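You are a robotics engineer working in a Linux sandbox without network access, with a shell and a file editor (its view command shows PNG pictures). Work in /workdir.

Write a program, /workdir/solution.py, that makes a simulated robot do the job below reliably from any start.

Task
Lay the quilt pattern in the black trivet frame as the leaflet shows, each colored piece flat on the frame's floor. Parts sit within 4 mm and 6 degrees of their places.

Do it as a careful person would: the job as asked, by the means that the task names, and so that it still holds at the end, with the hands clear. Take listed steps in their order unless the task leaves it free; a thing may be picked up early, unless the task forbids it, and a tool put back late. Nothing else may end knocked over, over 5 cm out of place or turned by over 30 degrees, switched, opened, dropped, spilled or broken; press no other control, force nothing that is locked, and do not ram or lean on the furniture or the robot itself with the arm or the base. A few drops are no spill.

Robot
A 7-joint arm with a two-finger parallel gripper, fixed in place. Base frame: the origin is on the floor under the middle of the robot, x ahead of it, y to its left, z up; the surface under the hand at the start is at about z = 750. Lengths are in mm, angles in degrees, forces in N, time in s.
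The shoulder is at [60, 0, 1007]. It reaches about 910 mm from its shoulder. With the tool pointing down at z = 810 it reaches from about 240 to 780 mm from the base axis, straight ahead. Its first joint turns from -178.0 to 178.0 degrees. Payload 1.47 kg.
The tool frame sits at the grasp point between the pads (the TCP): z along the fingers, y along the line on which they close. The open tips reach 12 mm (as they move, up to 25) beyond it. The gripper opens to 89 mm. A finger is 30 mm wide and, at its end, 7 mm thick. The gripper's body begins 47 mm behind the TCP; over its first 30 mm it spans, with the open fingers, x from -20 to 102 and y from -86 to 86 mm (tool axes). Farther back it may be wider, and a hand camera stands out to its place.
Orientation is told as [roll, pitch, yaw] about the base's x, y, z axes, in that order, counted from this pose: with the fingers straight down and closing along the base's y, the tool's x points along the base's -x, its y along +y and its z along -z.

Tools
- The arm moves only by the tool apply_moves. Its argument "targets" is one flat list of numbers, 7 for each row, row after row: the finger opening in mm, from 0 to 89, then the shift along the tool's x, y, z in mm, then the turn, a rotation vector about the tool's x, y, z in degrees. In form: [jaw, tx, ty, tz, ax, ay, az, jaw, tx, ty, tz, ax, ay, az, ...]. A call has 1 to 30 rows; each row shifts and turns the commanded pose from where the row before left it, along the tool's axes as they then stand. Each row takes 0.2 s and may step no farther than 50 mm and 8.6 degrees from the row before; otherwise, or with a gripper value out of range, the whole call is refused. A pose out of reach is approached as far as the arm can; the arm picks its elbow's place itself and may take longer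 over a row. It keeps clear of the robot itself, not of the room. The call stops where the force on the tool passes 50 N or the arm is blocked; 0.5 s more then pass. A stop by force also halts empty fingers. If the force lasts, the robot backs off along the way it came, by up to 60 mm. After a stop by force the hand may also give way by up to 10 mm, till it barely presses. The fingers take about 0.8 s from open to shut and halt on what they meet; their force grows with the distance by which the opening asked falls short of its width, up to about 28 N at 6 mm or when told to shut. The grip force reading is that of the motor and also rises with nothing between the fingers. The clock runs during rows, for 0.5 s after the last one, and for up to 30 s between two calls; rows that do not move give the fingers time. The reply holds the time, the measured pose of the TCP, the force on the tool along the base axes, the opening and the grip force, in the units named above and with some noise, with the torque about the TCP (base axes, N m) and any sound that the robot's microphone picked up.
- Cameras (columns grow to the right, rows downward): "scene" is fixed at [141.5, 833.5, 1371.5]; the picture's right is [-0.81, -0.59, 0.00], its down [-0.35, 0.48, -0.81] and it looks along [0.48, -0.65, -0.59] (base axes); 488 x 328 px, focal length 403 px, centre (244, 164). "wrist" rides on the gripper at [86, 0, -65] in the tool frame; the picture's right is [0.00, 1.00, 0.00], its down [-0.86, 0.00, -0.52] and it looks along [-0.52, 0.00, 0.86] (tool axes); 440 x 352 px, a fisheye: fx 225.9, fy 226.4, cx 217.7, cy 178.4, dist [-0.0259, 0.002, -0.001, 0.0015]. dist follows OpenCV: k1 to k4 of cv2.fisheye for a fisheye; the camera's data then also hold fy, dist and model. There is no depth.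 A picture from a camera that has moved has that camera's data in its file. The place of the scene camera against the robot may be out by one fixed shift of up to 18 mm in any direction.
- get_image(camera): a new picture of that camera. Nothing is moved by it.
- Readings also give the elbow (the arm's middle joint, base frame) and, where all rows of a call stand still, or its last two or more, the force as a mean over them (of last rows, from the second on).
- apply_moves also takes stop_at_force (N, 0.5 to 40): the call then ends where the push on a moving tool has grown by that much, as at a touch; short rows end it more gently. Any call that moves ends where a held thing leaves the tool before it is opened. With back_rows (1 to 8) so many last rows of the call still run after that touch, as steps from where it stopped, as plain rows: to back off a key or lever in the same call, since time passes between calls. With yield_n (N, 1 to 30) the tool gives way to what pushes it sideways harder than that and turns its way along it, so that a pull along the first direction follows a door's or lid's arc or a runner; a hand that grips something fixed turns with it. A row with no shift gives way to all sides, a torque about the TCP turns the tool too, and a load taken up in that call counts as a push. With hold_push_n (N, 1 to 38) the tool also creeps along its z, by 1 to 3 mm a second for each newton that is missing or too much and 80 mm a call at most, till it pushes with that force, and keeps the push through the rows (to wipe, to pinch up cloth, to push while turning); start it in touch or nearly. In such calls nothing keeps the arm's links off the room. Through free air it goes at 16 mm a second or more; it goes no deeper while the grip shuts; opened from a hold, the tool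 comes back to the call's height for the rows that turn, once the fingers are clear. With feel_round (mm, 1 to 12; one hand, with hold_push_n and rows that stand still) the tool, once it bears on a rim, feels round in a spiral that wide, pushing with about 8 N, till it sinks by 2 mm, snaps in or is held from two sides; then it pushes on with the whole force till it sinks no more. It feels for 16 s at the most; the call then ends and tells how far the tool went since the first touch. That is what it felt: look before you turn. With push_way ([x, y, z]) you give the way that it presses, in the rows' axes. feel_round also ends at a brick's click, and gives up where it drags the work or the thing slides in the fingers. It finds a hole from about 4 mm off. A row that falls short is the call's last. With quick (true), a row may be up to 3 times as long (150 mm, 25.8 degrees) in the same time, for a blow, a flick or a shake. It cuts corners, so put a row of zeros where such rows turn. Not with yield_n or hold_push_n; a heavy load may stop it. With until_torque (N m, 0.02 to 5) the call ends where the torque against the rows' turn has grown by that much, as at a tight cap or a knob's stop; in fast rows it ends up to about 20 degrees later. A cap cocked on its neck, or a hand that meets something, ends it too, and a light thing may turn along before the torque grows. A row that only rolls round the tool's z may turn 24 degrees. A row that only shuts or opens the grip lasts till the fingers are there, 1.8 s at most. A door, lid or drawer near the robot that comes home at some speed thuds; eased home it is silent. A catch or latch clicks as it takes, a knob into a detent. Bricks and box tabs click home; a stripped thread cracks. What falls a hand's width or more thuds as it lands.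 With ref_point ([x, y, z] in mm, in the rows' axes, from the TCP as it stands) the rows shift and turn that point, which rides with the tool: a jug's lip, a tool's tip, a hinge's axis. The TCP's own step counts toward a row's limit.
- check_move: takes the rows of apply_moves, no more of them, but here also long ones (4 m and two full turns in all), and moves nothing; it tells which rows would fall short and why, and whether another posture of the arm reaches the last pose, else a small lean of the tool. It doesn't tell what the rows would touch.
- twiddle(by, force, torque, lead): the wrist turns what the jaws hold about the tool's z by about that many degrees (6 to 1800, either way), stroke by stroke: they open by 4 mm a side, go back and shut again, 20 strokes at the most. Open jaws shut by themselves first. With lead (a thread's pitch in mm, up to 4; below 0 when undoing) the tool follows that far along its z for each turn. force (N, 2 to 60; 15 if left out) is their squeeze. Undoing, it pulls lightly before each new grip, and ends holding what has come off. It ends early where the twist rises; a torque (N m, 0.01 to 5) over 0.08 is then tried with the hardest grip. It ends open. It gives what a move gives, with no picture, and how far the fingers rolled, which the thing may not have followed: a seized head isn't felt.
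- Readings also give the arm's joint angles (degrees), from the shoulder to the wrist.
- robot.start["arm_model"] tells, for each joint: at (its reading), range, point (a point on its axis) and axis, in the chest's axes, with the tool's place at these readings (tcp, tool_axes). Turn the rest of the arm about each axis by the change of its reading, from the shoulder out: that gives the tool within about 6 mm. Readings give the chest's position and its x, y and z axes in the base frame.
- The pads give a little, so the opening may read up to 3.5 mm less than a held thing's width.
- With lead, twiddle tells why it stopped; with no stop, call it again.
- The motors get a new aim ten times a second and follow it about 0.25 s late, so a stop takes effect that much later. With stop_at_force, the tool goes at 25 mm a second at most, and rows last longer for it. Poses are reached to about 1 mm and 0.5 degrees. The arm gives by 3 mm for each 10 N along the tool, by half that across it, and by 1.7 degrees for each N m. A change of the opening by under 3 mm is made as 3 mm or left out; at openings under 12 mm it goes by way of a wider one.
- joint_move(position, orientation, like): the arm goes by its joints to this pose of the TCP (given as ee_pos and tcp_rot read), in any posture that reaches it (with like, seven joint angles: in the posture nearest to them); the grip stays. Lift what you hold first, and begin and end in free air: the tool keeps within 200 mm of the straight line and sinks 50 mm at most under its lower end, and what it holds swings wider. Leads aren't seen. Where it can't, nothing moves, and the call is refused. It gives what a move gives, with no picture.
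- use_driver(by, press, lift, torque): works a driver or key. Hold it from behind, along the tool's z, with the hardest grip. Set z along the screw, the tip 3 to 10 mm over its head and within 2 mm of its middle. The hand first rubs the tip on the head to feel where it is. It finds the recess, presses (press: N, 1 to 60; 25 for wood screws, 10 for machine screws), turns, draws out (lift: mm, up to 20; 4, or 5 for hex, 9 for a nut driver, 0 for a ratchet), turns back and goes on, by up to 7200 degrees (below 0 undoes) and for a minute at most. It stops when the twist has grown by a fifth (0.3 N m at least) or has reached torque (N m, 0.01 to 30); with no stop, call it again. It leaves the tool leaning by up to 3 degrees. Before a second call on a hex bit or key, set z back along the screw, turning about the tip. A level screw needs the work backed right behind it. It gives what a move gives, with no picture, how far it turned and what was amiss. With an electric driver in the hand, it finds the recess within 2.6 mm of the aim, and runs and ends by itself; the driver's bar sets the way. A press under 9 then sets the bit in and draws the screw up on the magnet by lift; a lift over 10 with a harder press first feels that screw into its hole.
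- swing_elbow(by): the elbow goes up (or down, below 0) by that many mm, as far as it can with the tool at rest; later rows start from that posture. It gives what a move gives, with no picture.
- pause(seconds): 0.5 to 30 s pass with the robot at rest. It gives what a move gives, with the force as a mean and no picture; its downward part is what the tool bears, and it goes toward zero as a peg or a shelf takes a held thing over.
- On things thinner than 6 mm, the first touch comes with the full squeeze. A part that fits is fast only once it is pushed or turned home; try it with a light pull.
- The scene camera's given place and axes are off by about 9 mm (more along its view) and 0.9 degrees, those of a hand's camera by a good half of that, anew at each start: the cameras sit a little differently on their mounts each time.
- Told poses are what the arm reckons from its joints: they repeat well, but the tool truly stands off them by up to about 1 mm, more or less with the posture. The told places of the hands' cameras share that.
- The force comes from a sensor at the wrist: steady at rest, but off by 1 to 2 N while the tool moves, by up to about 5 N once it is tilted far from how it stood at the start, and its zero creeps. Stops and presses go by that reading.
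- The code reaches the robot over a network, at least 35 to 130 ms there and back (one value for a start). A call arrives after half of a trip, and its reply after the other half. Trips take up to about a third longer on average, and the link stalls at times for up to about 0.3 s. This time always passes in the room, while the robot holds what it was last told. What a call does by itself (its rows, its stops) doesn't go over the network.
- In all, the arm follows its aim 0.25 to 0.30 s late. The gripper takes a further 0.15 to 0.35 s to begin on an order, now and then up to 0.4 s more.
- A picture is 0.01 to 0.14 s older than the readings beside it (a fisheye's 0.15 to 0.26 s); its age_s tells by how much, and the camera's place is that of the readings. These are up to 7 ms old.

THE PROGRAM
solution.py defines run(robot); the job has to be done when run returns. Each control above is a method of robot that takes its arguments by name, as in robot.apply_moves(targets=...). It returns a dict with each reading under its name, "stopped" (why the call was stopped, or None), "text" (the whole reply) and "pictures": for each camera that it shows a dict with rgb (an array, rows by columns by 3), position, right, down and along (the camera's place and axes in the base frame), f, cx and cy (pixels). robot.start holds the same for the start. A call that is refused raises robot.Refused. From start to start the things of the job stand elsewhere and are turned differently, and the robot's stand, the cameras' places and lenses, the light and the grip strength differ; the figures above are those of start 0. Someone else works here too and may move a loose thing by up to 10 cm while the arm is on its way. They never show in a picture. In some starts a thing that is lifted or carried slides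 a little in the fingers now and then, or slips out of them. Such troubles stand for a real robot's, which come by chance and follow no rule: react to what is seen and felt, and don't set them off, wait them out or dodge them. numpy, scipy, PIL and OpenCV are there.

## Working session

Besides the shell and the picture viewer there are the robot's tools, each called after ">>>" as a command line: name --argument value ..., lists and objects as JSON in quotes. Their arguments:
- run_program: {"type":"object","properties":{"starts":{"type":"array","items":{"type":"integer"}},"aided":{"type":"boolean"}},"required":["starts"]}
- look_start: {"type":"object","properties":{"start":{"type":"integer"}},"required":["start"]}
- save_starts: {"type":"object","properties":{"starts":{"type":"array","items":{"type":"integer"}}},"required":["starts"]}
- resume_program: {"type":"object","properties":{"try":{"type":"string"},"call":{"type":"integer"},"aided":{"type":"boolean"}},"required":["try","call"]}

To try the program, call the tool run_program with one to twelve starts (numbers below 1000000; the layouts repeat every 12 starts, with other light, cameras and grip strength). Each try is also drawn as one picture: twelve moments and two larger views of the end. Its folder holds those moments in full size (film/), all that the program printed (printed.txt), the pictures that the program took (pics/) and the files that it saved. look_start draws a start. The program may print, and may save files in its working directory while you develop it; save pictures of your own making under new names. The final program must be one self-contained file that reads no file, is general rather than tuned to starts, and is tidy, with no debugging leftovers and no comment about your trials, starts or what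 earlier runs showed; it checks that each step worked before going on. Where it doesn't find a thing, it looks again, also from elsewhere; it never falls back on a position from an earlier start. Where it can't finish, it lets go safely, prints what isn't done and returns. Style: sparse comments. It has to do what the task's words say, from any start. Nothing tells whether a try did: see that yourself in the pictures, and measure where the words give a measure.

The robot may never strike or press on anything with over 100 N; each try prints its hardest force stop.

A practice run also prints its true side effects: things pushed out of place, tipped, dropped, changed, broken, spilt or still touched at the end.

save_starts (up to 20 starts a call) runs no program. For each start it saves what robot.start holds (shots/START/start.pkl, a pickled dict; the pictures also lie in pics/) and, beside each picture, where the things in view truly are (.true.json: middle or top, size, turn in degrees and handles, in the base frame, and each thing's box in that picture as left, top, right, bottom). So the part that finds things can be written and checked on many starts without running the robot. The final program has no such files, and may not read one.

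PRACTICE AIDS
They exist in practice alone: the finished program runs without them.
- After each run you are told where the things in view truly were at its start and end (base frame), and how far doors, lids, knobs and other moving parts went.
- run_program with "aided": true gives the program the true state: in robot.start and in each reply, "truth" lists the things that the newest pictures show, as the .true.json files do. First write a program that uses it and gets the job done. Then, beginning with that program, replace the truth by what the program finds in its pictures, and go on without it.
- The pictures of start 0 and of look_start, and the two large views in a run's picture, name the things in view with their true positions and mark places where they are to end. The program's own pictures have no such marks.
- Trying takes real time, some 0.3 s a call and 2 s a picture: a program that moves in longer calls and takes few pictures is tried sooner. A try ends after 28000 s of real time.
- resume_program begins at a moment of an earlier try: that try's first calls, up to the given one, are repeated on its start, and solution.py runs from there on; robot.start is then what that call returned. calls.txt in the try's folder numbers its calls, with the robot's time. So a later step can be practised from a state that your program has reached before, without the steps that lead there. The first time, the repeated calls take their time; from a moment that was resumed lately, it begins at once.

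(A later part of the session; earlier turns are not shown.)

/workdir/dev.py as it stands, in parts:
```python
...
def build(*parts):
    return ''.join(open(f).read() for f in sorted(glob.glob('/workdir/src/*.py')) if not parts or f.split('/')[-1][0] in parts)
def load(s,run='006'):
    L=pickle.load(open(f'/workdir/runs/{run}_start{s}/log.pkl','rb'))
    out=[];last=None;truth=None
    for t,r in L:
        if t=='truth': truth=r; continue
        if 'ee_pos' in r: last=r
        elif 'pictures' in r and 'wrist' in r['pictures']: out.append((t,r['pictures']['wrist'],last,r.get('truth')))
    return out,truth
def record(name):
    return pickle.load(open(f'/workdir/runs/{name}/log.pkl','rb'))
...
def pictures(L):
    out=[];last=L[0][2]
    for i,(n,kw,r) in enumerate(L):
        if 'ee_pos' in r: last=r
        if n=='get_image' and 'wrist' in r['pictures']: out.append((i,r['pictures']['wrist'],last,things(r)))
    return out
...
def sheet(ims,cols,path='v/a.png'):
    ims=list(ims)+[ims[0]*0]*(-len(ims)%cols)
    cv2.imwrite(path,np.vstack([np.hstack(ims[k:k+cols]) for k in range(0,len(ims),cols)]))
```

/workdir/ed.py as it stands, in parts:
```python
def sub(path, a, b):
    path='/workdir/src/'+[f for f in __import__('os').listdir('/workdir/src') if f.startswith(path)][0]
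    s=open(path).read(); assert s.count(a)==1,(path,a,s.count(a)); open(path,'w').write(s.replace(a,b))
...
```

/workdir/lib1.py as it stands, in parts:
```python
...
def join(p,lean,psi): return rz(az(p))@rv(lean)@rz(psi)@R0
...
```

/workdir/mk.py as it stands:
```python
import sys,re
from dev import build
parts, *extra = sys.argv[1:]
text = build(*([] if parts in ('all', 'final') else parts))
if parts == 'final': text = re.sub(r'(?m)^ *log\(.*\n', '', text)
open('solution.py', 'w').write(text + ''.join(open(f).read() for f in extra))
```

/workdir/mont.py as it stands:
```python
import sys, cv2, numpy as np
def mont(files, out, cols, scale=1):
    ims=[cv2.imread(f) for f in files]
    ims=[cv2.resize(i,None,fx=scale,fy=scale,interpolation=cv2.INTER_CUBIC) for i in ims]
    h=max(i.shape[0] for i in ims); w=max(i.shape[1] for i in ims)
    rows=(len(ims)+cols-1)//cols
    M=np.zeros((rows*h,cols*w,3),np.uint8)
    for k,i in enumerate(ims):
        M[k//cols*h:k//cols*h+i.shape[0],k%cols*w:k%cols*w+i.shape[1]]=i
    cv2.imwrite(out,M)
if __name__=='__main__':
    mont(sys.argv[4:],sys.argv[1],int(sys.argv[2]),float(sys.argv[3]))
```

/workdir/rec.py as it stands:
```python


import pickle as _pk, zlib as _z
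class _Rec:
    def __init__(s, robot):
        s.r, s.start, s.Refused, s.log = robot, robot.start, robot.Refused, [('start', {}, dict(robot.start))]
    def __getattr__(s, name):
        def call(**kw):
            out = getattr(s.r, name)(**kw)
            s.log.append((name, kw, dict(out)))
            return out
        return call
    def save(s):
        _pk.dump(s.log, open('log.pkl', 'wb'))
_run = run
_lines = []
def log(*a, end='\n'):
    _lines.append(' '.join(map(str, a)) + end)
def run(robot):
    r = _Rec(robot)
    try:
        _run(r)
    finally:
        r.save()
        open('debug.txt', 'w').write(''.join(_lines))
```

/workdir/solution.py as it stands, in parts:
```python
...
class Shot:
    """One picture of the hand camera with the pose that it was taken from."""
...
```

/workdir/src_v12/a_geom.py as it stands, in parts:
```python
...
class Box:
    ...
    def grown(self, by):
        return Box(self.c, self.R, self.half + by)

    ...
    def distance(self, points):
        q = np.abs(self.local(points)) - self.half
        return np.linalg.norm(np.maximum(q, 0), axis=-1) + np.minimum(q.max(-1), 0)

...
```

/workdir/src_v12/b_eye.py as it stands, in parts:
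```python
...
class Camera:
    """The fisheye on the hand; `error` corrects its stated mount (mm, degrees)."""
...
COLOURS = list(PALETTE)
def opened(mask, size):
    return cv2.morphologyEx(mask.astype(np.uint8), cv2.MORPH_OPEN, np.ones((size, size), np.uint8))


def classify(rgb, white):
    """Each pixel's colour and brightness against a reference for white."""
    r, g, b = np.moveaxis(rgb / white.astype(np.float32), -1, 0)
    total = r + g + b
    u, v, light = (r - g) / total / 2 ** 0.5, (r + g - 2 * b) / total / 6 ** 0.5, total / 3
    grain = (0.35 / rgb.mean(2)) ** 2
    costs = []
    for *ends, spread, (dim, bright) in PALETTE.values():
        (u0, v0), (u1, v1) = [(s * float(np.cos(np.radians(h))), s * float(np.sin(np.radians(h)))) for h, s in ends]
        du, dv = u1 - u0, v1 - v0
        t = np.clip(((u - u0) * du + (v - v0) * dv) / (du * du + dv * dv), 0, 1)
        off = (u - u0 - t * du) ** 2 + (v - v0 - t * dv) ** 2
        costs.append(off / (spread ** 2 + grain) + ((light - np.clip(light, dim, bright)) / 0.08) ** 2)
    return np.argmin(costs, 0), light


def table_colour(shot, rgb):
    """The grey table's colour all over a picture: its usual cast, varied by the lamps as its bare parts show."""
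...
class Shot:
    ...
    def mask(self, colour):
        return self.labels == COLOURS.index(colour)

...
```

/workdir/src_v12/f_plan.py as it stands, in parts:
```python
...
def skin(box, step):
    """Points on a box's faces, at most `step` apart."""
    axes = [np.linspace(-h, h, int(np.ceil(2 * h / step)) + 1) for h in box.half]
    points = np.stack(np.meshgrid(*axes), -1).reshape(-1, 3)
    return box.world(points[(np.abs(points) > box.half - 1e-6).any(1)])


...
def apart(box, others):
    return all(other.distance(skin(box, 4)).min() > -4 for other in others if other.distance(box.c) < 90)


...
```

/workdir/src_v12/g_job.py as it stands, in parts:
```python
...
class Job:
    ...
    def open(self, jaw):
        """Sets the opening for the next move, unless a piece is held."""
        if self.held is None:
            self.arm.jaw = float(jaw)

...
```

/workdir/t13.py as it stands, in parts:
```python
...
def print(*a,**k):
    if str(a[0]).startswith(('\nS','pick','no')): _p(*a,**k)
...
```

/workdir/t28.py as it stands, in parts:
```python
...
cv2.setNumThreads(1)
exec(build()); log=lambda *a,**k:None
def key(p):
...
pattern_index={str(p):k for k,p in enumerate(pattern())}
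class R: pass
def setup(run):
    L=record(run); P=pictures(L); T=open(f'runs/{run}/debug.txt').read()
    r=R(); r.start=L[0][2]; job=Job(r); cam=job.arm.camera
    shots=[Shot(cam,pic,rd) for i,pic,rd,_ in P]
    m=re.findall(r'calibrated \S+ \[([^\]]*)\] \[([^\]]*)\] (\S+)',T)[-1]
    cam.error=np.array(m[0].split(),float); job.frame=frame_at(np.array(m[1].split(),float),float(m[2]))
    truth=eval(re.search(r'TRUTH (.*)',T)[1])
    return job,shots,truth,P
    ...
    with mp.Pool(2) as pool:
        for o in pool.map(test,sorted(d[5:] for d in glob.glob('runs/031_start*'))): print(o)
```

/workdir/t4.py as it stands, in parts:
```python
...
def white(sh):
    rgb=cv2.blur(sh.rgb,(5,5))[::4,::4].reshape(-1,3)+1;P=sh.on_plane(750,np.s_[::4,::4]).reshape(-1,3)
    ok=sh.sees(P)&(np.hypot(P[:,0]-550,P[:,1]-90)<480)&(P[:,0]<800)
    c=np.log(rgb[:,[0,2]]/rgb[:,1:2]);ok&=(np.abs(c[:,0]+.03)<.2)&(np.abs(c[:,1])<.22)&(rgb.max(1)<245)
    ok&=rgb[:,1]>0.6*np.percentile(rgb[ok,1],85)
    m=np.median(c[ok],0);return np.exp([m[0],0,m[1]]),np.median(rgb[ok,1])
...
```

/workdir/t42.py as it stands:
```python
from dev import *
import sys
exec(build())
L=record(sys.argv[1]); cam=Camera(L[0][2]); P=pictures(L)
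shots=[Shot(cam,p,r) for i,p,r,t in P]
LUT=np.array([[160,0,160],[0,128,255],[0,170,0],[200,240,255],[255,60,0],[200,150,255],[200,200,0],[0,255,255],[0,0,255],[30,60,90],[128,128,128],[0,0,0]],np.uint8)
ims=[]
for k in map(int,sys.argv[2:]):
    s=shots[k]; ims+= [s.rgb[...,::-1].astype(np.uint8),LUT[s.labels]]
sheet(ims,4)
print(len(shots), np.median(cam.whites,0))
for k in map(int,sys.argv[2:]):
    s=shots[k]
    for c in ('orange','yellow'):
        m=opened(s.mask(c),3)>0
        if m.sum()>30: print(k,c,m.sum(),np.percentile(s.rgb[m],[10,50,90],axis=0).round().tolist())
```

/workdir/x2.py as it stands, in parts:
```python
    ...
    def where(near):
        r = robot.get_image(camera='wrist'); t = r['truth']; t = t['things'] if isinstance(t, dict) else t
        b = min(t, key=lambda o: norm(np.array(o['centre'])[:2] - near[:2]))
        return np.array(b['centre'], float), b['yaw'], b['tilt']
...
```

>>> save_starts --starts '[1079,1080,1081,1082,1083,1084,1085,1086,1087,1088,1089,1090,1091,1092,1093,1094,1095,1096,1097,1098]'

```text
shots/1079: start.pkl, pics/000_scene.true.json, pics/000_wrist.true.json
shots/1080: start.pkl, pics/000_scene.true.json, pics/000_wrist.true.json
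shots/1081: start.pkl, pics/000_scene.true.json, pics/000_wrist.true.json
shots/1082: start.pkl, pics/000_scene.true.json, pics/000_wrist.true.json
shots/1083: start.pkl, pics/000_scene.true.json, pics/000_wrist.true.json
shots/1084: start.pkl, pics/000_scene.true.json, pics/000_wrist.true.json
shots/1085: start.pkl, pics/000_scene.true.json, pics/000_wrist.true.json
shots/1086: start.pkl, pics/000_scene.true.json, pics/000_wrist.true.json
shots/1087: start.pkl, pics/000_scene.true.json, pics/000_wrist.true.json
shots/1088: start.pkl, pics/000_scene.true.json, pics/000_wrist.true.json
shots/1089: start.pkl, pics/000_scene.true.json, pics/000_wrist.true.json
shots/1090: start.pkl, pics/000_scene.true.json, pics/000_wrist.true.json
shots/1091: start.pkl, pics/000_scene.true.json, pics/000_wrist.true.json
shots/1092: start.pkl, pics/000_scene.true.json, pics/000_wrist.true.json
shots/1093: start.pkl, pics/000_scene.true.json, pics/000_wrist.true.json
shots/1094: start.pkl, pics/000_scene.true.json, pics/000_wrist.true.json
shots/1095: start.pkl, pics/000_scene.true.json, pics/000_wrist.true.json
shots/1096: start.pkl, pics/000_scene.true.json, pics/000_wrist.true.json
shots/1097: start.pkl, pics/000_scene.true.json, pics/000_wrist.true.json
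shots/1098: start.pkl, pics/000_scene.true.json, pics/000_wrist.true.json
```

```bash
cd /workdir && head -c 500 shots/141/pics/000_wrist.true.json
```

```text
{"time_s": 0.0, "things": [{"name": "trivet frame", "centre": [622.0, 83.0, 756.0], "size": [170.0, 170.0, 12.0], "yaw": -170.0, "tilt": 0, "foot_top_z": [750.0, 762.0], "box": [275, 172, 366, 257]}, {"name": "square inlay block", "centre": [708.0, -238.0, 764.0], "size": [24.0, 24.0, 13.0], "yaw": -164.0, "tilt": 0, "foot_top_z": [758.0, 771.0], "box": [147, 247, 163, 260]}, {"name": "short inlay log", "centre": [517.0, 235.0, 763.0], "size": [24.0, 16.0, 13.0], "yaw": -53.0, "tilt": 38, "foot_
```

```bash
cd /workdir && cat > t44.py <<'EOF'
import glob,cv2,numpy as np,sys,json
rows=[]
for d in glob.glob('shots/*'):
    im=cv2.imread(d+'/pics/000_wrist.png'); T=json.load(open(d+'/pics/000_wrist.true.json'))['things']; v=[]
    for t in T:
        if 'log' in t['name'] and round(max(t['size'])) in (136,120,104,88):
            l,tp,r,b=t['box']; p=im[max(tp,0):b+1,max(l,0):r+1].reshape(-1,3).astype(int)
            if len(p)<10: continue
            o=p[(p[:,2]>1.15*p[:,1])&(p[:,1]>1.25*p[:,0])&(p[:,2]>100)]
            if len(o)>25 and round(max(t['size']))>110: v.append(np.percentile(o[:,1],85))
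    if v: rows.append((max(v),int(d[6:])))
rows.sort(reverse=True)
print(len(rows),np.percentile([r[0] for r in rows],[0,10,50,90])); print('; '.join('%d: %.0f'%r[::-1] for r in rows[:20])); print('; '.join('%d: %.0f'%r[::-1] for r in rows[-8:]))
EOF
python3 t44.py
```

```text
Traceback (most recent call last):
  File "/workdir/t44.py", line 7, in <module>
    l,tp,r,b=t['box']; p=im[max(tp,0):b+1,max(l,0):r+1].reshape(-1,3).astype(int)
             ~^^^^^^^
KeyError: 'box'
```

```bash
cd /workdir && sed -i "s/if 'log' in t\['name'\] and/if 'box' in t and 'log' in t['name'] and/" t44.py && python3 t44.py
```

```text
184 [ 81. 106. 135. 166.]
1008: 205; 141: 205; 61: 194; 1073: 187; 94: 186; 1097: 184; 1004: 184; 1000: 183; 1: 179; 18: 174; 14: 174; 1025: 174; 41: 173; 1013: 172; 79: 170; 16: 170; 9: 168; 92: 167; 1053: 166; 1014: 166
1063: 96; 1019: 96; 1098: 95; 1065: 93; 68: 91; 1001: 89; 1072: 88; 1062: 81
```

```bash
cd /workdir; python3 mont.py v/a.png 4 0.8 shots/{1008,1073,1097,1025,1013,1062,1072,1001}/pics/000_wrist.png
```

```text
(no output)
```

View /workdir/v/a.png

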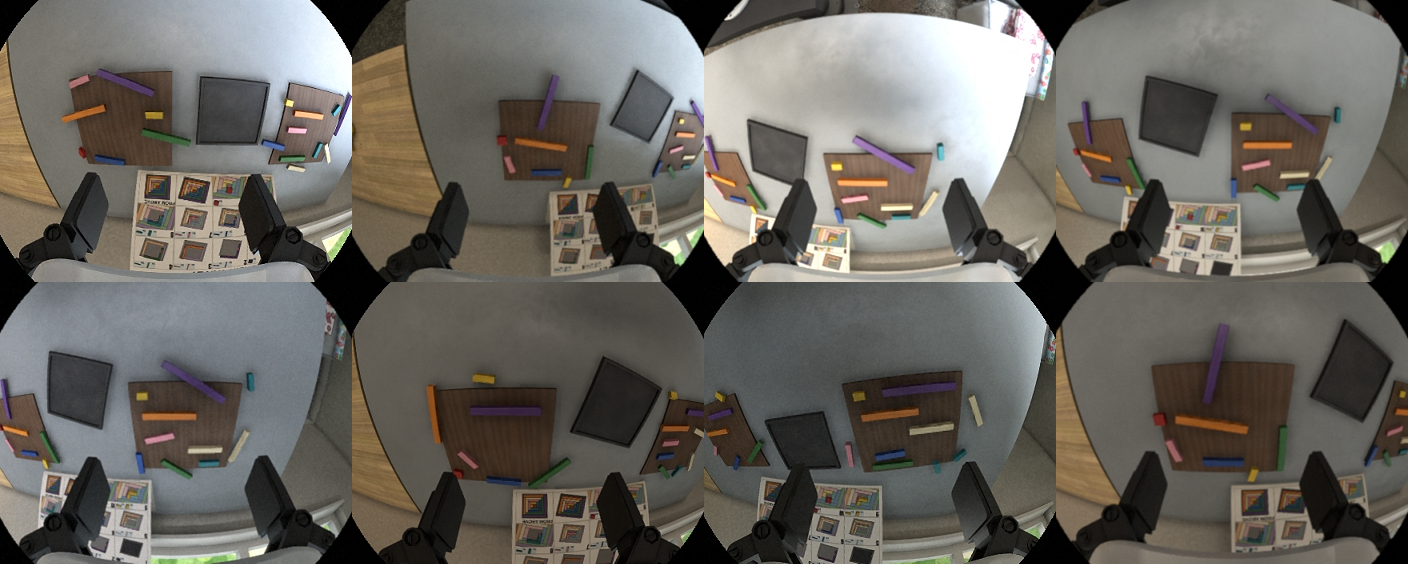

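```bash
cd /workdir && python3 mk.py all x9.py rec.py && tail -45 solution.py | head -22
```

```text
        print("A move was refused:", refusal)
    job.withdraw()
    missing = [str(piece) for piece in job.pieces if not piece.laid]
    print("Not laid: " + ", ".join(missing) if missing else "The quilt is laid.")


def run(robot):
    job = Job(robot)
    job.study()
    seen = {}
    for name, kw, r in robot.log:
        t = r.get('truth') or []
        for th in (t['things'] if isinstance(t, dict) else t):
            if 'inlay' in th['name']:
                seen[th['name'], round(max(th['size']))] = th
    log('TRUTH', seen)
    for th in sorted(seen.values(), key=lambda th: azimuth(np.array(th['centre']))):
        job.tidy_posture()
        job.look_at(np.array(th['centre'], float), th['yaw'])
    job.withdraw()
```

>>> run_program --starts '[141,1008,1097,1004,1000,94,1062]' --aided true

```text
start 141: the program ran to its end; ended at 156 s after 104 calls; force stops 0; side effects: none; picture: runs/060_start141/film.png
truly, at the start (base frame, mm): trivet frame middle [622.0, 83.0, 756.0], turned -170.0 degrees; square inlay block middle [708.0, -238.0, 764.0], turned -164.0 degrees; short inlay log middle [517.0, 235.0, 763.0], turned -53.0 degrees; long inlay log middle [655.0, -142.0, 764.0], turned -19.0 degrees; short inlay log middle [545.0, 332.0, 764.0], turned -25.0 degrees; long inlay log middle [617.0, 483.0, 761.0], turned 109.0 degrees; short inlay log middle [539.0, -178.0, 764.0], turned -103.0 degrees; long inlay log middle [648.0, 266.0, 764.0], turned -94.0 degrees; short inlay log middle [693.0, 283.0, 764.0], turned 91.0 degrees; long inlay log middle [699.0, -286.0, 764.0], turned 12.0 degrees; short inlay log middle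 [524.0, 380.0, 764.0], turned 6.0 degrees; long inlay log middle [655.0, 387.0, 764.0], turned -94.0 degrees; short inlay log middle [747.0, 283.0, 764.0], turned -94.0 degrees; long inlay log middle [761.0, -114.0, 764.0], turned 97.0 degrees; short inlay log middle [601.0, 300.0, 764.0], turned -94.0 degrees; long inlay log middle [567.0, -349.0, 762.0], turned -166.0 degrees
truly, at the end (base frame, mm): trivet frame middle [622.0, 83.0, 756.0], turned -170.0 degrees; square inlay block middle [708.0, -238.0, 764.0], turned -164.0 degrees; short inlay log middle [517.0, 235.0, 763.0], turned -53.0 degrees; long inlay log middle [655.0, -142.0, 764.0], turned -19.0 degrees; short inlay log middle [545.0, 332.0, 764.0], turned -25.0 degrees; long inlay log middle [617.0, 483.0, 761.0], turned 109.0 degrees; short inlay log middle [539.0, -178.0, 764.0], turned -103.0 degrees; long inlay log middle [648.0, 266.0, 764.0], turned -94.0 degrees; short inlay log middle [693.0, 283.0, 764.0], turned 91.0 degrees; long inlay log middle [699.0, -286.0, 764.0], turned 12.0 degrees; short inlay log middle [524.0, 380.0, 764.0], turned 6.0 degrees; long inlay log middle [655.0, 387.0, 764.0], turned -94.0 degrees; short inlay log middle [747.0, 283.0, 764.0], turned -94.0 degrees; long inlay log middle [761.0, -114.0, 764.0], turned 97.0 degrees; short inlay log middle [601.0, 300.0, 764.0], turned -94.0 degrees; long inlay log middle [567.0, -349.0, 762.0], turned -166.0 degrees

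start 1008: the program ran to its end; ended at 163 s after 105 calls; force stops 0; side effects: none; picture: runs/060_start1008/film.png
truly, at the start (base frame, mm): trivet frame middle [571.0, 110.0, 756.0], turned -90.0 degrees; square inlay block middle [683.0, -289.0, 763.0], turned 66.0 degrees; short inlay log middle [526.0, 257.0, 764.0], turned 84.0 degrees; long inlay log middle [573.0, -75.0, 764.0], turned -90.0 degrees; short inlay log middle [525.0, 467.0, 764.0], turned 143.0 degrees; long inlay log middle [670.0, 438.0, 764.0], turned -5.0 degrees; short inlay log middle [483.0, -250.0, 764.0], turned 103.0 degrees; long inlay log middle [601.0, 311.0, 764.0], turned -90.0 degrees; short inlay log middle [652.0, 245.0, 763.0], turned 82.0 degrees; long inlay log middle [704.0, -207.0, 764.0], turned 81.0 degrees; short inlay log middle [746.0, 379.0, 756.0], turned -103.0 degrees; long inlay log middle [684.0, 504.0, 764.0], turned -137.0 degrees; short inlay log middle [699.0, 335.0, 764.0], turned -90.0 degrees; long inlay log middle [632.0, -49.0, 764.0], turned 74.0 degrees; short inlay log middle [552.0, 343.0, 764.0], turned -90.0 degrees; long inlay log middle [565.0, -257.0, 764.0], turned -79.0 degrees
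truly, at the end (base frame, mm): trivet frame middle [571.0, 110.0, 756.0], turned -90.0 degrees; square inlay block middle [683.0, -289.0, 763.0], turned 66.0 degrees; short inlay log middle [526.0, 257.0, 764.0], turned 84.0 degrees; long inlay log middle [603.0, -153.0, 764.0], turned -88.0 degrees; short inlay log middle [525.0, 467.0, 764.0], turned 143.0 degrees; long inlay log middle [670.0, 438.0, 764.0], turned -5.0 degrees; short inlay log middle [483.0, -250.0, 764.0], turned 103.0 degrees; long inlay log middle [601.0, 311.0, 764.0], turned -90.0 degrees; short inlay log middle [652.0, 245.0, 763.0], turned 82.0 degrees; long inlay log middle [704.0, -207.0, 764.0], turned 81.0 degrees; short inlay log middle [746.0, 379.0, 756.0], turned -103.0 degrees; long inlay log middle [684.0, 504.0, 764.0], turned -137.0 degrees; short inlay log middle [699.0, 335.0, 764.0], turned -90.0 degrees; long inlay log middle [632.0, -49.0, 764.0], turned 74.0 degrees; short inlay log middle [552.0, 343.0, 764.0], turned -90.0 degrees; long inlay log middle [565.0, -257.0, 764.0], turned -79.0 degrees

start 1097: the program ran to its end; ended at 148 s after 104 calls; force stops 0; side effects: none; picture: runs/060_start1097/film.png
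truly, at the start (base frame, mm): trivet frame middle [487.0, 68.0, 756.0], turned 71.0 degrees; square inlay block middle [584.0, -325.0, 764.0], turned 2.0 degrees; short inlay log middle [503.0, 237.0, 764.0], turned -90.0 degrees; long inlay log middle [730.0, -137.0, 764.0], turned -10.0 degrees; short inlay log middle [470.0, 473.0, 758.0], turned -168.0 degrees; long inlay log middle [699.0, 399.0, 764.0], turned -90.0 degrees; short inlay log middle [660.0, -308.0, 764.0], turned -165.0 degrees; long inlay log middle [612.0, 269.0, 764.0], turned 104.0 degrees; short inlay log middle [699.0, 212.0, 764.0], turned 1.0 degrees; long inlay log middle [690.0, -204.0, 764.0], turned -90.0 degrees; short inlay log middle [650.0, 383.0, 764.0], turned -90.0 degrees; long inlay log middle [648.0, 477.0, 759.0], turned -15.0 degrees; short inlay log middle [721.0, 312.0, 764.0], turned 50.0 degrees; long inlay log middle [658.0, -80.0, 764.0], turned -174.0 degrees; short inlay log middle [552.0, 293.0, 764.0], turned -90.0 degrees; long inlay log middle [594.0, -224.0, 764.0], turned -100.0 degrees
truly, at the end (base frame, mm): trivet frame middle [487.0, 68.0, 756.0], turned 71.0 degrees; square inlay block middle [584.0, -325.0, 764.0], turned 2.0 degrees; short inlay log middle [503.0, 237.0, 764.0], turned -90.0 degrees; long inlay log middle [730.0, -137.0, 764.0], turned -10.0 degrees; short inlay log middle [470.0, 473.0, 758.0], turned -168.0 degrees; long inlay log middle [699.0, 399.0, 764.0], turned -90.0 degrees; short inlay log middle [660.0, -308.0, 764.0], turned -165.0 degrees; long inlay log middle [612.0, 269.0, 764.0], turned 104.0 degrees; short inlay log middle [699.0, 212.0, 764.0], turned 1.0 degrees; long inlay log middle [690.0, -204.0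, 764.0], turned -90.0 degrees; short inlay log middle [650.0, 383.0, 764.0], turned -90.0 degrees; long inlay log middle [648.0, 477.0, 759.0], turned -15.0 degrees; short inlay log middle [721.0, 312.0, 764.0], turned 50.0 degrees; long inlay log middle [658.0, -80.0, 764.0], turned -174.0 degrees; short inlay log middle [552.0, 293.0, 764.0], turned -90.0 degrees; long inlay log middle [594.0, -224.0, 764.0], turned -100.0 degrees

start 1004: the program ran to its end; ended at 152 s after 104 calls; force stops 0; side effects: none; picture: runs/060_start1004/film.png
truly, at the start (base frame, mm): trivet frame middle [634.0, 70.0, 756.0], turned 158.0 degrees; square inlay block middle [651.0, -355.0, 756.0], turned 4.0 degrees; short inlay log middle [515.0, 270.0, 764.0], turned -13.0 degrees; long inlay log middle [631.0, -121.0, 764.0], turned -152.0 degrees; short inlay log middle [638.0, 488.0, 756.0], turned 2.0 degrees; long inlay log middle [744.0, 393.0, 761.0], turned -146.0 degrees; short inlay log middle [499.0, -348.0, 756.0], turned 173.0 degrees; long inlay log middle [605.0, 239.0, 764.0], turned -109.0 degrees; short inlay log middle [650.0, 269.0, 764.0], turned -90.0 degrees; long inlay log middle [696.0, -194.0, 764.0], turned -90.0 degrees; short inlay log middle [637.0, 409.0, 764.0], turned 89.0 degrees; long inlay log middle [601.0, 383.0, 764.0], turned -90.0 degrees; short inlay log middle [699.0, 285.0, 764.0], turned -90.0 degrees; long inlay log middle [729.0, -311.0, 764.0], turned -83.0 degrees; short inlay log middle [552.0, 293.0, 764.0], turned -90.0 degrees; long inlay log middle [584.0, -232.0, 764.0], turned -90.0 degrees
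truly, at the end (base frame, mm): trivet frame middle [634.0, 70.0, 756.0], turned 158.0 degrees; square inlay block middle [651.0, -355.0, 756.0], turned 4.0 degrees; short inlay log middle [515.0, 270.0, 764.0], turned -13.0 degrees; long inlay log middle [631.0, -121.0, 764.0], turned -152.0 degrees; short inlay log middle [638.0, 488.0, 756.0], turned 2.0 degrees; long inlay log middle [744.0, 393.0, 761.0], turned -146.0 degrees; short inlay log middle [499.0, -348.0, 756.0], turned 173.0 degrees; long inlay log middle [605.0, 239.0, 764.0], turned -109.0 degrees; short inlay log middle [650.0, 269.0, 764.0], turned -90.0 degrees; long inlay log middle [696.0, -194.0, 764.0], turned -90.0 degrees; short inlay log middle [637.0, 409.0, 764.0], turned 89.0 degrees; long inlay log middle [601.0, 383.0, 764.0], turned -90.0 degrees; short inlay log middle [699.0, 285.0, 764.0], turned -90.0 degrees; long inlay log middle [729.0, -311.0, 764.0], turned -83.0 degrees; short inlay log middle [552.0, 293.0, 764.0], turned -90.0 degrees; long inlay log middle [584.0, -232.0, 764.0], turned -90.0 degrees

start 1000: the program ran to its end; ended at 189 s after 126 calls; force stops 0; side effects: none; picture: runs/060_start1000/film.png
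truly, at the start (base frame, mm): trivet frame middle [622.0, 114.0, 756.0], turned -83.0 degrees; square inlay block middle [517.0, -296.0, 764.0], turned -12.0 degrees; short inlay log middle [489.0, 271.0, 764.0], turned -82.0 degrees; long inlay log middle [465.0, -125.0, 762.0], turned 66.0 degrees; short inlay log middle [655.0, 528.0, 761.0], turned -57.0 degrees; long inlay log middle [693.0, 469.0, 763.0], turned 24.0 degrees; short inlay log middle [663.0, -280.0, 764.0], turned -41.0 degrees; long inlay log middle [648.0, 238.0, 758.0], turned -178.0 degrees; short inlay log middle [642.0, 338.0, 764.0], turned -77.0 degrees; long inlay log middle [711.0, -184.0, 764.0], turned -44.0 degrees; short inlay log middle [523.0, 538.0, 756.0], turned 33.0 degrees; long inlay log middle [565.0, 429.0, 764.0], turned -82.0 degrees; short inlay log middle [676.0, 346.0, 764.0], turned -82.0 degrees; long inlay log middle [650.0, -59.0, 764.0], turned 132.0 degrees; short inlay log middle [529.0, 333.0, 764.0], turned -82.0 degrees; long inlay log middle [583.0, -213.0, 764.0], turned -82.0 degrees
truly, at the end (base frame, mm): trivet frame middle [564.0, 83.0, 756.0], turned -83.0 degrees; square inlay block middle [517.0, -296.0, 764.0], turned -12.0 degrees; short inlay log middle [489.0, 271.0, 764.0], turned -82.0 degrees; long inlay log middle [465.0, -125.0, 762.0], turned 66.0 degrees; short inlay log middle [655.0, 528.0, 761.0], turned -57.0 degrees; long inlay log middle [693.0, 469.0, 763.0], turned 24.0 degrees; short inlay log middle [663.0, -280.0, 764.0], turned -41.0 degrees; long inlay log middle [648.0, 238.0, 758.0], turned -178.0 degrees; short inlay log middle [642.0, 338.0, 764.0], turned -77.0 degrees; long inlay log middle [711.0, -184.0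, 764.0], turned -44.0 degrees; short inlay log middle [523.0, 538.0, 756.0], turned 33.0 degrees; long inlay log middle [565.0, 429.0, 764.0], turned -82.0 degrees; short inlay log middle [676.0, 346.0, 764.0], turned -82.0 degrees; long inlay log middle [650.0, -59.0, 764.0], turned 132.0 degrees; short inlay log middle [529.0, 333.0, 764.0], turned -82.0 degrees; long inlay log middle [583.0, -213.0, 764.0], turned -82.0 degrees

start 94: the program ran to its end; ended at 168 s after 105 calls; force stops 0; side effects: none; picture: runs/060_start94/film.png
truly, at the start (base frame, mm): trivet frame middle [578.0, 91.0, 756.0], turned -108.0 degrees; square inlay block middle [503.0, -290.0, 764.0], turned -85.0 degrees; short inlay log middle [486.0, 280.0, 764.0], turned 6.0 degrees; long inlay log middle [723.0, -101.0, 764.0], turned 20.0 degrees; short inlay log middle [744.0, 385.0, 761.0], turned -20.0 degrees; long inlay log middle [505.0, 536.0, 756.0], turned -165.0 degrees; short inlay log middle [662.0, -205.0, 764.0], turned 4.0 degrees; long inlay log middle [594.0, 343.0, 764.0], turned 112.0 degrees; short inlay log middle [655.0, 256.0, 764.0], turned 117.0 degrees; long inlay log middle [713.0, -287.0, 764.0], turned -56.0 degrees; short inlay log middle [723.0, 535.0, 761.0], turned -110.0 degrees; long inlay log middle [602.0, 451.0, 764.0], turned 102.0 degrees; short inlay log middle [699.0, 335.0, 764.0], turned -90.0 degrees; long inlay log middle [486.0, -93.0, 764.0], turned -88.0 degrees; short inlay log middle [552.0, 343.0, 764.0], turned -90.0 degrees; long inlay log middle [587.0, -290.0, 764.0], turned -142.0 degrees
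truly, at the end (base frame, mm): trivet frame middle [578.0, 91.0, 756.0], turned -108.0 degrees; square inlay block middle [503.0, -290.0, 764.0], turned -85.0 degrees; short inlay log middle [486.0, 280.0, 764.0], turned 6.0 degrees; long inlay log middle [723.0, -101.0, 764.0], turned 20.0 degrees; short inlay log middle [744.0, 385.0, 761.0], turned -20.0 degrees; long inlay log middle [505.0, 536.0, 756.0], turned -165.0 degrees; short inlay log middle [662.0, -205.0, 764.0], turned 4.0 degrees; long inlay log middle [594.0, 343.0, 764.0], turned 112.0 degrees; short inlay log middle [655.0, 256.0, 764.0], turned 117.0 degrees; long inlay log middle [713.0, -287.0, 764.0], turned -56.0 degrees; short inlay log middle [723.0, 535.0, 761.0], turned -110.0 degrees; long inlay log middle [602.0, 451.0, 764.0], turned 102.0 degrees; short inlay log middle [699.0, 335.0, 764.0], turned -90.0 degrees; long inlay log middle [486.0, -93.0, 764.0], turned -88.0 degrees; short inlay log middle [552.0, 343.0, 764.0], turned -90.0 degrees; long inlay log middle [587.0, -290.0, 764.0], turned -142.0 degrees

start 1062: the program ran to its end; ended at 153 s after 104 calls; force stops 0; side effects: none; picture: runs/060_start1062/film.png
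truly, at the start (base frame, mm): trivet frame middle [512.0, 107.0, 756.0], turned -16.0 degrees; square inlay block middle [696.0, -264.0, 764.0], turned -13.0 degrees; short inlay log middle [467.0, 256.0, 759.0], turned -94.0 degrees; long inlay log middle [455.0, -168.0, 758.0], turned 82.0 degrees; short inlay log middle [472.0, 537.0, 756.0], turned 139.0 degrees; long inlay log middle [732.0, 438.0, 763.0], turned 6.0 degrees; short inlay log middle [643.0, -225.0, 764.0], turned 37.0 degrees; long inlay log middle [601.0, 311.0, 764.0], turned -90.0 degrees; short inlay log middle [650.0, 319.0, 764.0], turned -90.0 degrees; long inlay log middle [714.0, -146.0, 764.0], turned -96.0 degrees; short inlay log middle [696.0, 497.0, 764.0], turned -153.0 degrees; long inlay log middle [572.0, 461.0, 764.0], turned 76.0 degrees; short inlay log middle [723.0, 361.0, 764.0], turned -127.0 degrees; long inlay log middle [686.0, -34.0, 764.0], turned -49.0 degrees; short inlay log middle [553.0, 308.0, 764.0], turned -89.0 degrees; long inlay log middle [529.0, -284.0, 764.0], turned -6.0 degrees
truly, at the end (base frame, mm): trivet frame middle [512.0, 107.0, 756.0], turned -16.0 degrees; square inlay block middle [696.0, -264.0, 764.0], turned -13.0 degrees; short inlay log middle [467.0, 256.0, 759.0], turned -94.0 degrees; long inlay log middle [455.0, -168.0, 758.0], turned 82.0 degrees; short inlay log middle [472.0, 537.0, 756.0], turned 139.0 degrees; long inlay log middle [732.0, 438.0, 763.0], turned 6.0 degrees; short inlay log middle [643.0, -225.0, 764.0], turned 37.0 degrees; long inlay log middle [601.0, 311.0, 764.0], turned -90.0 degrees; short inlay log middle [650.0, 319.0, 764.0], turned -90.0 degrees; long inlay log middle [714.0, -146.0,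 764.0], turned -96.0 degrees; short inlay log middle [696.0, 497.0, 764.0], turned -153.0 degrees; long inlay log middle [572.0, 461.0, 764.0], turned 76.0 degrees; short inlay log middle [723.0, 361.0, 764.0], turned -127.0 degrees; long inlay log middle [686.0, -34.0, 764.0], turned -49.0 degrees; short inlay log middle [553.0, 308.0, 764.0], turned -89.0 degrees; long inlay log middle [529.0, -284.0, 764.0], turned -6.0 degrees
```

```bash
cd /workdir && cp final_v12.py solution.py
python3 - <<'EOF'
s=open('t28.py').read()
s=s.replace("    shots=[Shot(cam,pic,rd) for i,pic,rd,_ in P]","    shots=[Shot(cam,dict(pic,rgb=np.clip(pic['rgb']*GAIN,0,255).astype(np.uint8)),rd) for i,pic,rd,_ in P]")
s=s.replace("class R: pass","class R: pass\nimport os\nGAIN=float(os.environ.get('GAIN',1))")
s=s.replace("glob.glob('runs/031_start*')","sum((glob.glob('runs/'+a) for a in sys.argv[1:]),[])")
s=s.replace("exec(build());","import os\nexec(''.join(open(f).read() for f in sorted(glob.glob(os.environ.get('SRC','src')+'/*.py'))));")
open('t28.py','w').write(s)
EOF
grep -h calibrated runs/060*/debug.txt | cut -c1-150; time python3 t28.py '060*' '031*' > v/base.txt; cat v/base.txt
```

```text
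calibrated 0.0 [15.18  9.31  1.65 -0.27  0.55 -0.26] [642.7 109.4 750. ] -82.9 own 0.00 19.6
calibrated 0.8764478764478765 [-2.67  2.48  2.21 -0.49  0.06 -0.12] [563.7  82.9 750. ] -82.7 own 0.88 0.4
calibrated 0.9382716049382716 [ 3.1   2.1  -0.11 -0.3  -0.24 -0.31] [634.1  70.3 750. ] -112.0 own 0.95 0.4
calibrated 0.8578199052132701 [-4.82  0.45  0.4   0.06 -0.04 -0.62] [571.3 109.2 750. ] -90.0 own 0.86 0.3
calibrated 0.9064748201438849 [ 0.65 -3.24  7.89  0.46  0.11 -0.51] [511.9 106.9 750. ] -106.1 own 0.91 0.3
calibrated 0.9464285714285714 [ 0.34  0.88 -1.55 -0.04 -0.31  0.18] [486.2  68.5 750. ] -108.6 own 0.94 0.6
calibrated 0.896551724137931 [ 5.83  2.53  1.5   0.06  0.05 -0.24] [622.  83. 750.] -79.8 own 0.91 0.4
calibrated 0.9385113268608414 [-3.27 -1.59  9.49 -0.14  0.32 -0.25] [577.4  91.2 750. ] -108.2 own 0.93 0.4
031_start30 frame err 3 boards [[252.0, 250.0], [250.0, 250.0]]
  sweep: 
  close: mean 1.708 teal 56 1.55 1 #43
031_start42 frame err 3 boards [[252.0, 250.0], [250.0, 250.0]]
  sweep: 
  close: mean 1.659 red 24 1.52 2 #25, teal 56 1.64 3 #43
031_start44 frame err 2 boards [[252.0, 250.0], [253.0, 251.0]]
  sweep: cream 104 1.44 1
  close: mean 1.706 green 104 1.64 3 #35
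031_start57 frame err 1 boards [[255.0, 250.0], [254.0, 250.0]]
  sweep: teal 56 1.79 5
  close: mean 1.757 
031_start61 frame err 5 boards [[254.0, 250.0], [250.0, 248.0]]
  sweep: cream 104 1.27 1
  close: mean 1.726 cream 104 1.29 0 #47
031_start64 frame err 2 boards [[254.0, 250.0], [252.0, 251.0]]
  sweep: teal 40 1.82 5
  close: mean 1.747 
031_start77 frame err 1 boards [[254.0, 250.0], [250.0, 250.0]]
  sweep: 
  close: mean 1.718 green 120 1.49 1 #31
031_start79 frame err 54 boards [[252.0, 250.0], [250.0, 250.0]]
  sweep: teal 56 1.87 6
  close: mean 1.743 
031_start83 frame err 5 boards [[252.0, 248.0], [253.0, 250.0]]
  sweep: teal 56 1.78 5
  close: mean 1.670 teal 56 1.59 3 #47
060_start1000 frame err 66 boards [[252.0, 251.0], [253.0, 251.0]]
  sweep: teal 40 1.81 6
  close: mean 1.748 
060_start1004 frame err 0 boards [[252.0, 250.0], [252.0, 250.0]]
  sweep: 
  close: mean 1.705 red 24 1.31 1 #23
060_start1008 frame err 1 boards [[252.0, 250.0], [250.0, 246.0]]
  sweep: cream 104 1.05 None
  close: mean 1.725 
060_start1062 frame err 2 boards [[252.0, 250.0], [250.0, 250.0]]
  sweep: 
  close: mean 1.750 
060_start1097 frame err 2 boards [[254.0, 250.0], [250.0, 250.0]]
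  sweep: cream 88 1.32 1
  close: mean 1.713 green 120 1.52 0 #31
060_start141 frame err 1 boards [[251.0, 249.0], [254.0, 250.0]]
  sweep: orange 120 1.21 648, cream 104 1.05 None, cream 88 1.05 None, pink 72 1.05 None, pink 56 1.31 1, teal 56 1.80 5
  close: mean 1.667 orange 136 1.42 1 #21, orange 120 1.35 0 #41, cream 104 1.36 0 #43, cream 88 1.29 0 #47
060_start94 frame err 1 boards [[250.0, 248.0], [252.0, 251.0]]
  sweep: 
  close: mean 1.753 
real	3m42.492s
user	6m47.204s
sys	0m23.739s
```

```bash
cd /workdir && python3 t42.py 060_start141 4 39 41 42 43 44 47 48 | cut -c1-150; python3 -c "
import cv2;i=cv2.imread('v/a.png');cv2.imwrite('v/a.png',cv2.resize(i,None,fx=.85,fy=.85,interpolation=cv2.INTER_AREA))"
```

```text
51 [ -0.05  -0.01 201.96]
4 orange 1094 [[128.0, 82.0, 46.0], [253.0, 173.0, 93.0], [255.0, 184.0, 103.0]]
4 yellow 216 [[133.0, 110.0, 46.0], [167.0, 174.0, 83.0], [222.0, 252.0, 131.0]]
39 orange 3840 [[135.0, 92.0, 53.0], [236.0, 147.0, 73.0], [255.0, 174.0, 85.0]]
39 yellow 985 [[162.0, 142.0, 40.0], [195.0, 166.0, 50.0], [230.0, 193.0, 79.0]]
41 orange 4703 [[111.0, 67.0, 30.0], [230.0, 145.0, 77.0], [255.0, 187.0, 98.0]]
41 yellow 231 [[115.0, 104.0, 47.0], [192.0, 168.0, 72.0], [251.0, 198.0, 106.0]]
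42 orange 3341 [[117.0, 75.0, 32.0], [228.0, 145.0, 75.0], [255.0, 188.0, 108.0]]
42 yellow 1729 [[143.0, 124.0, 54.0], [249.0, 206.0, 112.0], [255.0, 219.0, 137.0]]
43 orange 1924 [[102.0, 64.0, 21.0], [188.0, 126.0, 72.0], [254.0, 169.0, 98.0]]
43 yellow 378 [[111.0, 92.0, 25.0], [180.0, 155.0, 54.0], [204.0, 183.0, 102.0]]
44 orange 2007 [[123.0, 76.0, 29.0], [250.0, 166.0, 83.0], [255.0, 185.0, 94.0]]
44 yellow 122 [[111.0, 89.0, 27.0], [166.0, 142.0, 72.0], [255.0, 210.0, 110.0]]
47 orange 640 [[146.0, 102.0, 60.0], [251.0, 190.0, 101.0], [255.0, 199.0, 111.0]]
47 yellow 4665 [[226.0, 193.0, 82.0], [255.0, 219.0, 121.0], [255.0, 231.0, 135.0]]
48 orange 505 [[127.0, 77.0, 26.0], [153.0, 99.0, 51.0], [248.0, 182.0, 89.0]]
48 yellow 2560 [[240.0, 200.0, 86.0], [255.0, 217.0, 104.0], [255.0, 228.0, 121.0]]
```

View /workdir/v/a.png

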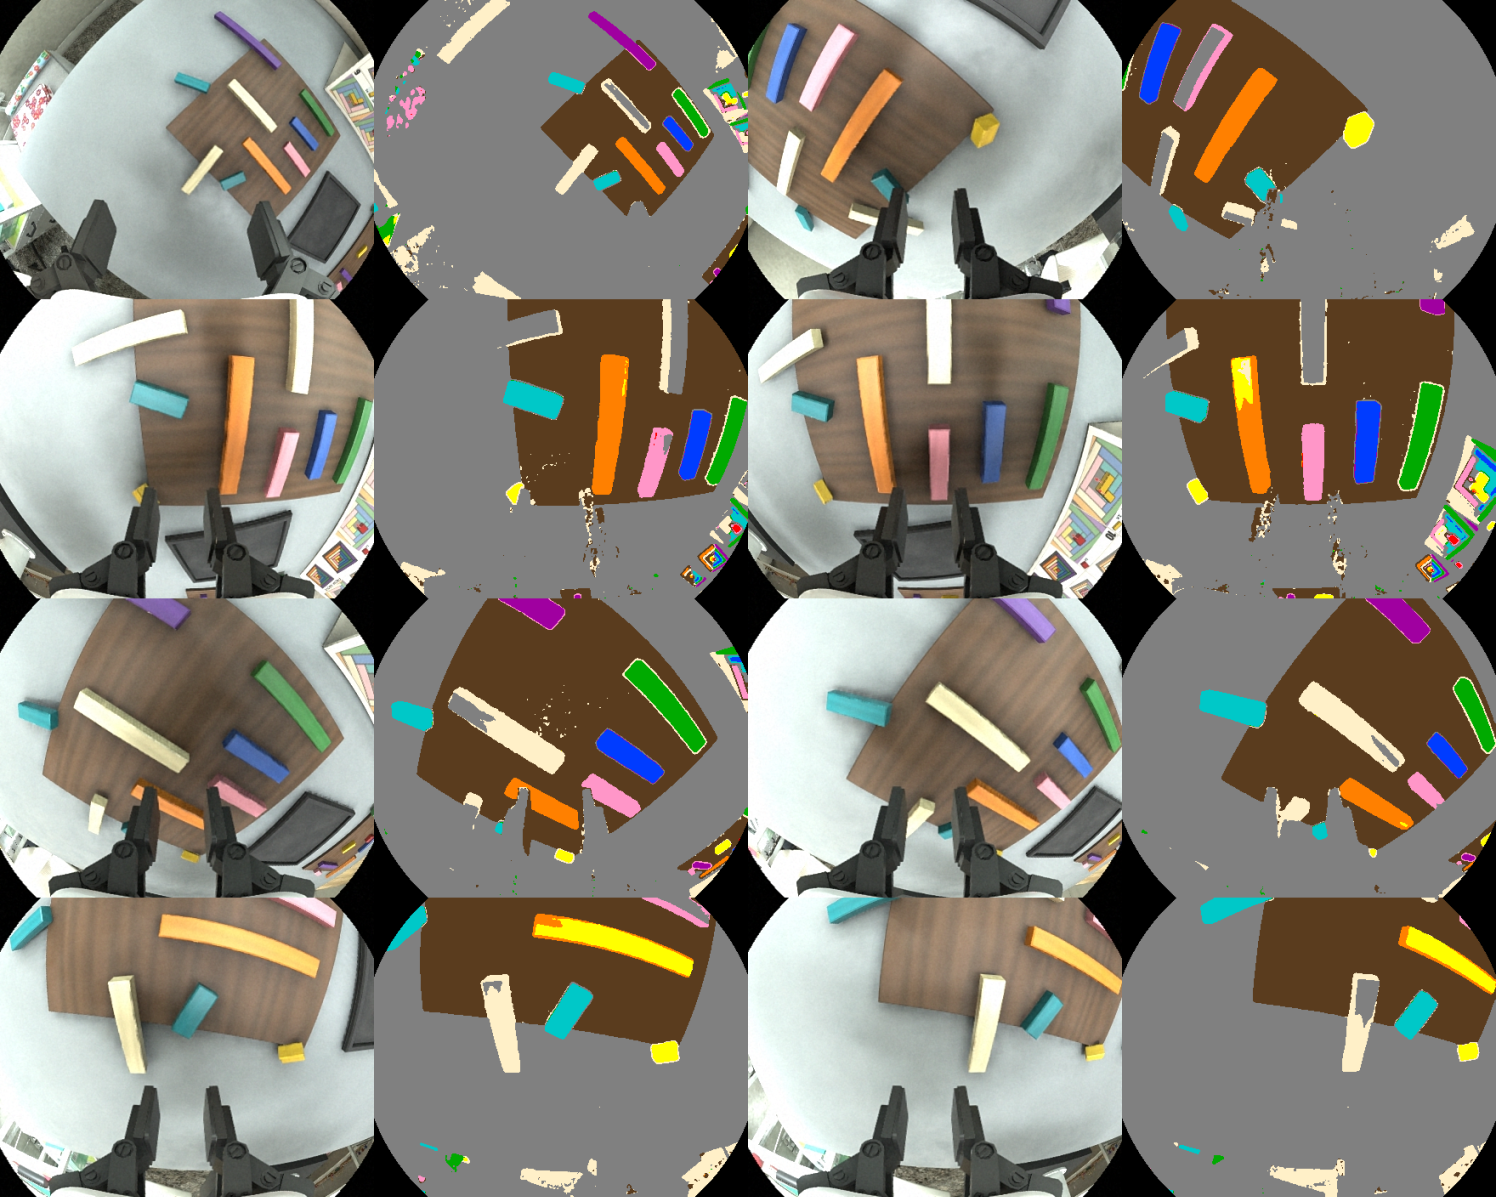

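```bash
cd /workdir && cat ed.py; grep -n "labels\|\.mask(" src/*.py | cut -c1-170
```

```text
def sub(path, a, b):
    path='/workdir/src/'+[f for f in __import__('os').listdir('/workdir/src') if f.startswith(path)][0]
    s=open(path).read(); assert s.count(a)==1,(path,a,s.count(a)); open(path,'w').write(s.replace(a,b))
def cut(path, a, b, new):
    path='/workdir/src/'+[f for f in __import__('os').listdir('/workdir/src') if f.startswith(path)][0]
    s=open(path).read(); i=s.index(a); j=s.index(b,i) if b else len(s); open(path,'w').write(s[:i]+new+s[j:])
src/b_eye.py:89:    labels, light = classify(seen, np.exp([white[0], 0, white[1]]) * white[2])
src/b_eye.py:90:    bare = opened(table & (labels == COLOURS.index("grey")) & (light > 0.5), 7)[..., None]
src/b_eye.py:109:        labels, self.light = classify(smooth, table_colour(self, smooth))
src/b_eye.py:110:        self.labels = np.where(camera.lit, labels, -1).astype(np.int8)
src/b_eye.py:113:        return self.labels == COLOURS.index(colour)
src/b_eye.py:247:    """Beyond a reach of 3 px the outline is sought in the colour labels, within it in the picture's edges."""
src/b_eye.py:256:        inside = cv2.blur(shot.mask(colour).astype(np.float32), (3, 3))
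src/b_eye.py:294:        rays, shown = rays[ok], shot.mask(colour)[where].ravel()[ok]
src/d_find.py:29:    count, labels, stats, _ = cv2.connectedComponentsWithStats(mask.astype(np.uint8))
src/d_find.py:32:            middle, (a, b), angle = cv2.minAreaRect(grid[labels == k][:, :2].astype(np.float32))
src/d_find.py:50:        value = np.where(shot.mask("grey"), np.clip((0.68 - shot.light) / 0.15, -1, 1), -1)
src/d_find.py:51:        return np.where(shot.mask("purple") | shot.mask("orange"), 1, value)
src/d_find.py:132:    grid, share, count = top_view(shots, lambda s: s.mask("board"), TABLE_MIDDLE, TABLE_EXTENT, TABLE + 8)
src/e_pieces.py:65:            shown = sample(shot.mask(colour).astype(np.float32), shot.project(points)) > 0.5
src/e_pieces.py:102:        shown = sample(opened(shot.mask(colour), 3).astype(np.float32), shot.project(points)) > 0.5
src/e_pieces.py:127:        grid, share, count = top_view(shots, lambda s: opened(s.mask(colour), 3), middle, extent, TABLE + z, hiding)
```

```bash
cd /workdir && python3 - <<'EOF'
from ed import *
sub('b','''def classify(rgb, white):
    """Each pixel's colour and brightness against a reference for white."""''','''def misfits(rgb, white):
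    """How badly each pixel fits each colour, and its brightness, against a reference for white."""''')
sub('b','rgb.mean(2)) ** 2\n    costs','rgb.mean(-1)) ** 2\n    costs')
sub('b','''    return np.argmin(costs, 0), light
''','''    return np.array(costs), light


def classify(rgb, white):
    """Each colour's pixels; one that is too bright for the camera counts for every pale colour that it may be."""
    costs, light = misfits(rgb, white)
    masks, clipped = dict(zip(COLOURS, costs == costs.min(0))), rgb > 245
    glare = masks["grey"] & (cv2.morphologyEx(light, cv2.MORPH_TOPHAT, np.ones((45, 45))) < 0.06)
    at = clipped.any(-1) & ~glare
    for red, green in ((1.1, 1.05), (1.2, 1.15), (1.35, 1.25), (1.15, 1), (1.3, 1), (1.5, 1)):
        costs = misfits(rgb[at] * np.where(clipped[at], (red, green, 1), 1), white[at])[0]
        for colour in ("orange", "cream", "pink", "yellow"):
            masks[colour][at] |= costs[COLOURS.index(colour)] < 2
    return masks, light
''')
sub('b','''    labels, light = classify(seen, np.exp([white[0], 0, white[1]]) * white[2])
    bare = opened(table & (labels == COLOURS.index("grey")) & (light > 0.5), 7)[..., None]''',
'''    costs, light = misfits(seen, np.exp([white[0], 0, white[1]]) * white[2])
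    bare = opened(table & (costs.argmin(0) == COLOURS.index("grey")) & (light > 0.5), 7)[..., None]''')
sub('b','''        labels, self.light = classify(smooth, table_colour(self, smooth))
        self.labels = np.where(camera.lit, labels, -1).astype(np.int8)
''','''        self.masks, self.light = classify(smooth, table_colour(self, smooth))
''')
sub('b','return self.labels == COLOURS.index(colour)','return self.masks[colour] & self.camera.lit')
sub('f','other.distance(skin(box, 4)).min() > -4 for','other.distance(skin(box.grown(-4), 4)).min() > 0 for')
EOF
cat > t42.py <<'EOF'
from dev import *
import sys,os
exec(build())
GAIN=float(os.environ.get('GAIN',1))
L=record(sys.argv[1]); cam=Camera(L[0][2]); P=pictures(L); K=list(map(int,sys.argv[2:]))
shots=[Shot(cam,dict(p,rgb=np.clip(p['rgb']*GAIN,0,255).astype(np.uint8)),r) for i,p,r,t in P[:max(K)+1]]
ims=[]
for k in K:
    s=shots[k]; m=lambda *c:np.dstack([s.mask(x) for x in c]).astype(np.uint8)*255
    ims+= [s.rgb[...,::-1].astype(np.uint8),m('blue','cream','pink'),m('teal','yellow','orange')]
sheet([cv2.resize(i,None,fx=.6,fy=.6,interpolation=cv2.INTER_AREA) for i in ims],6)
EOF
python3 t42.py 060_start141 3 6 4 39 41 42 43 44 47 48
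```

```text
(no output)
```

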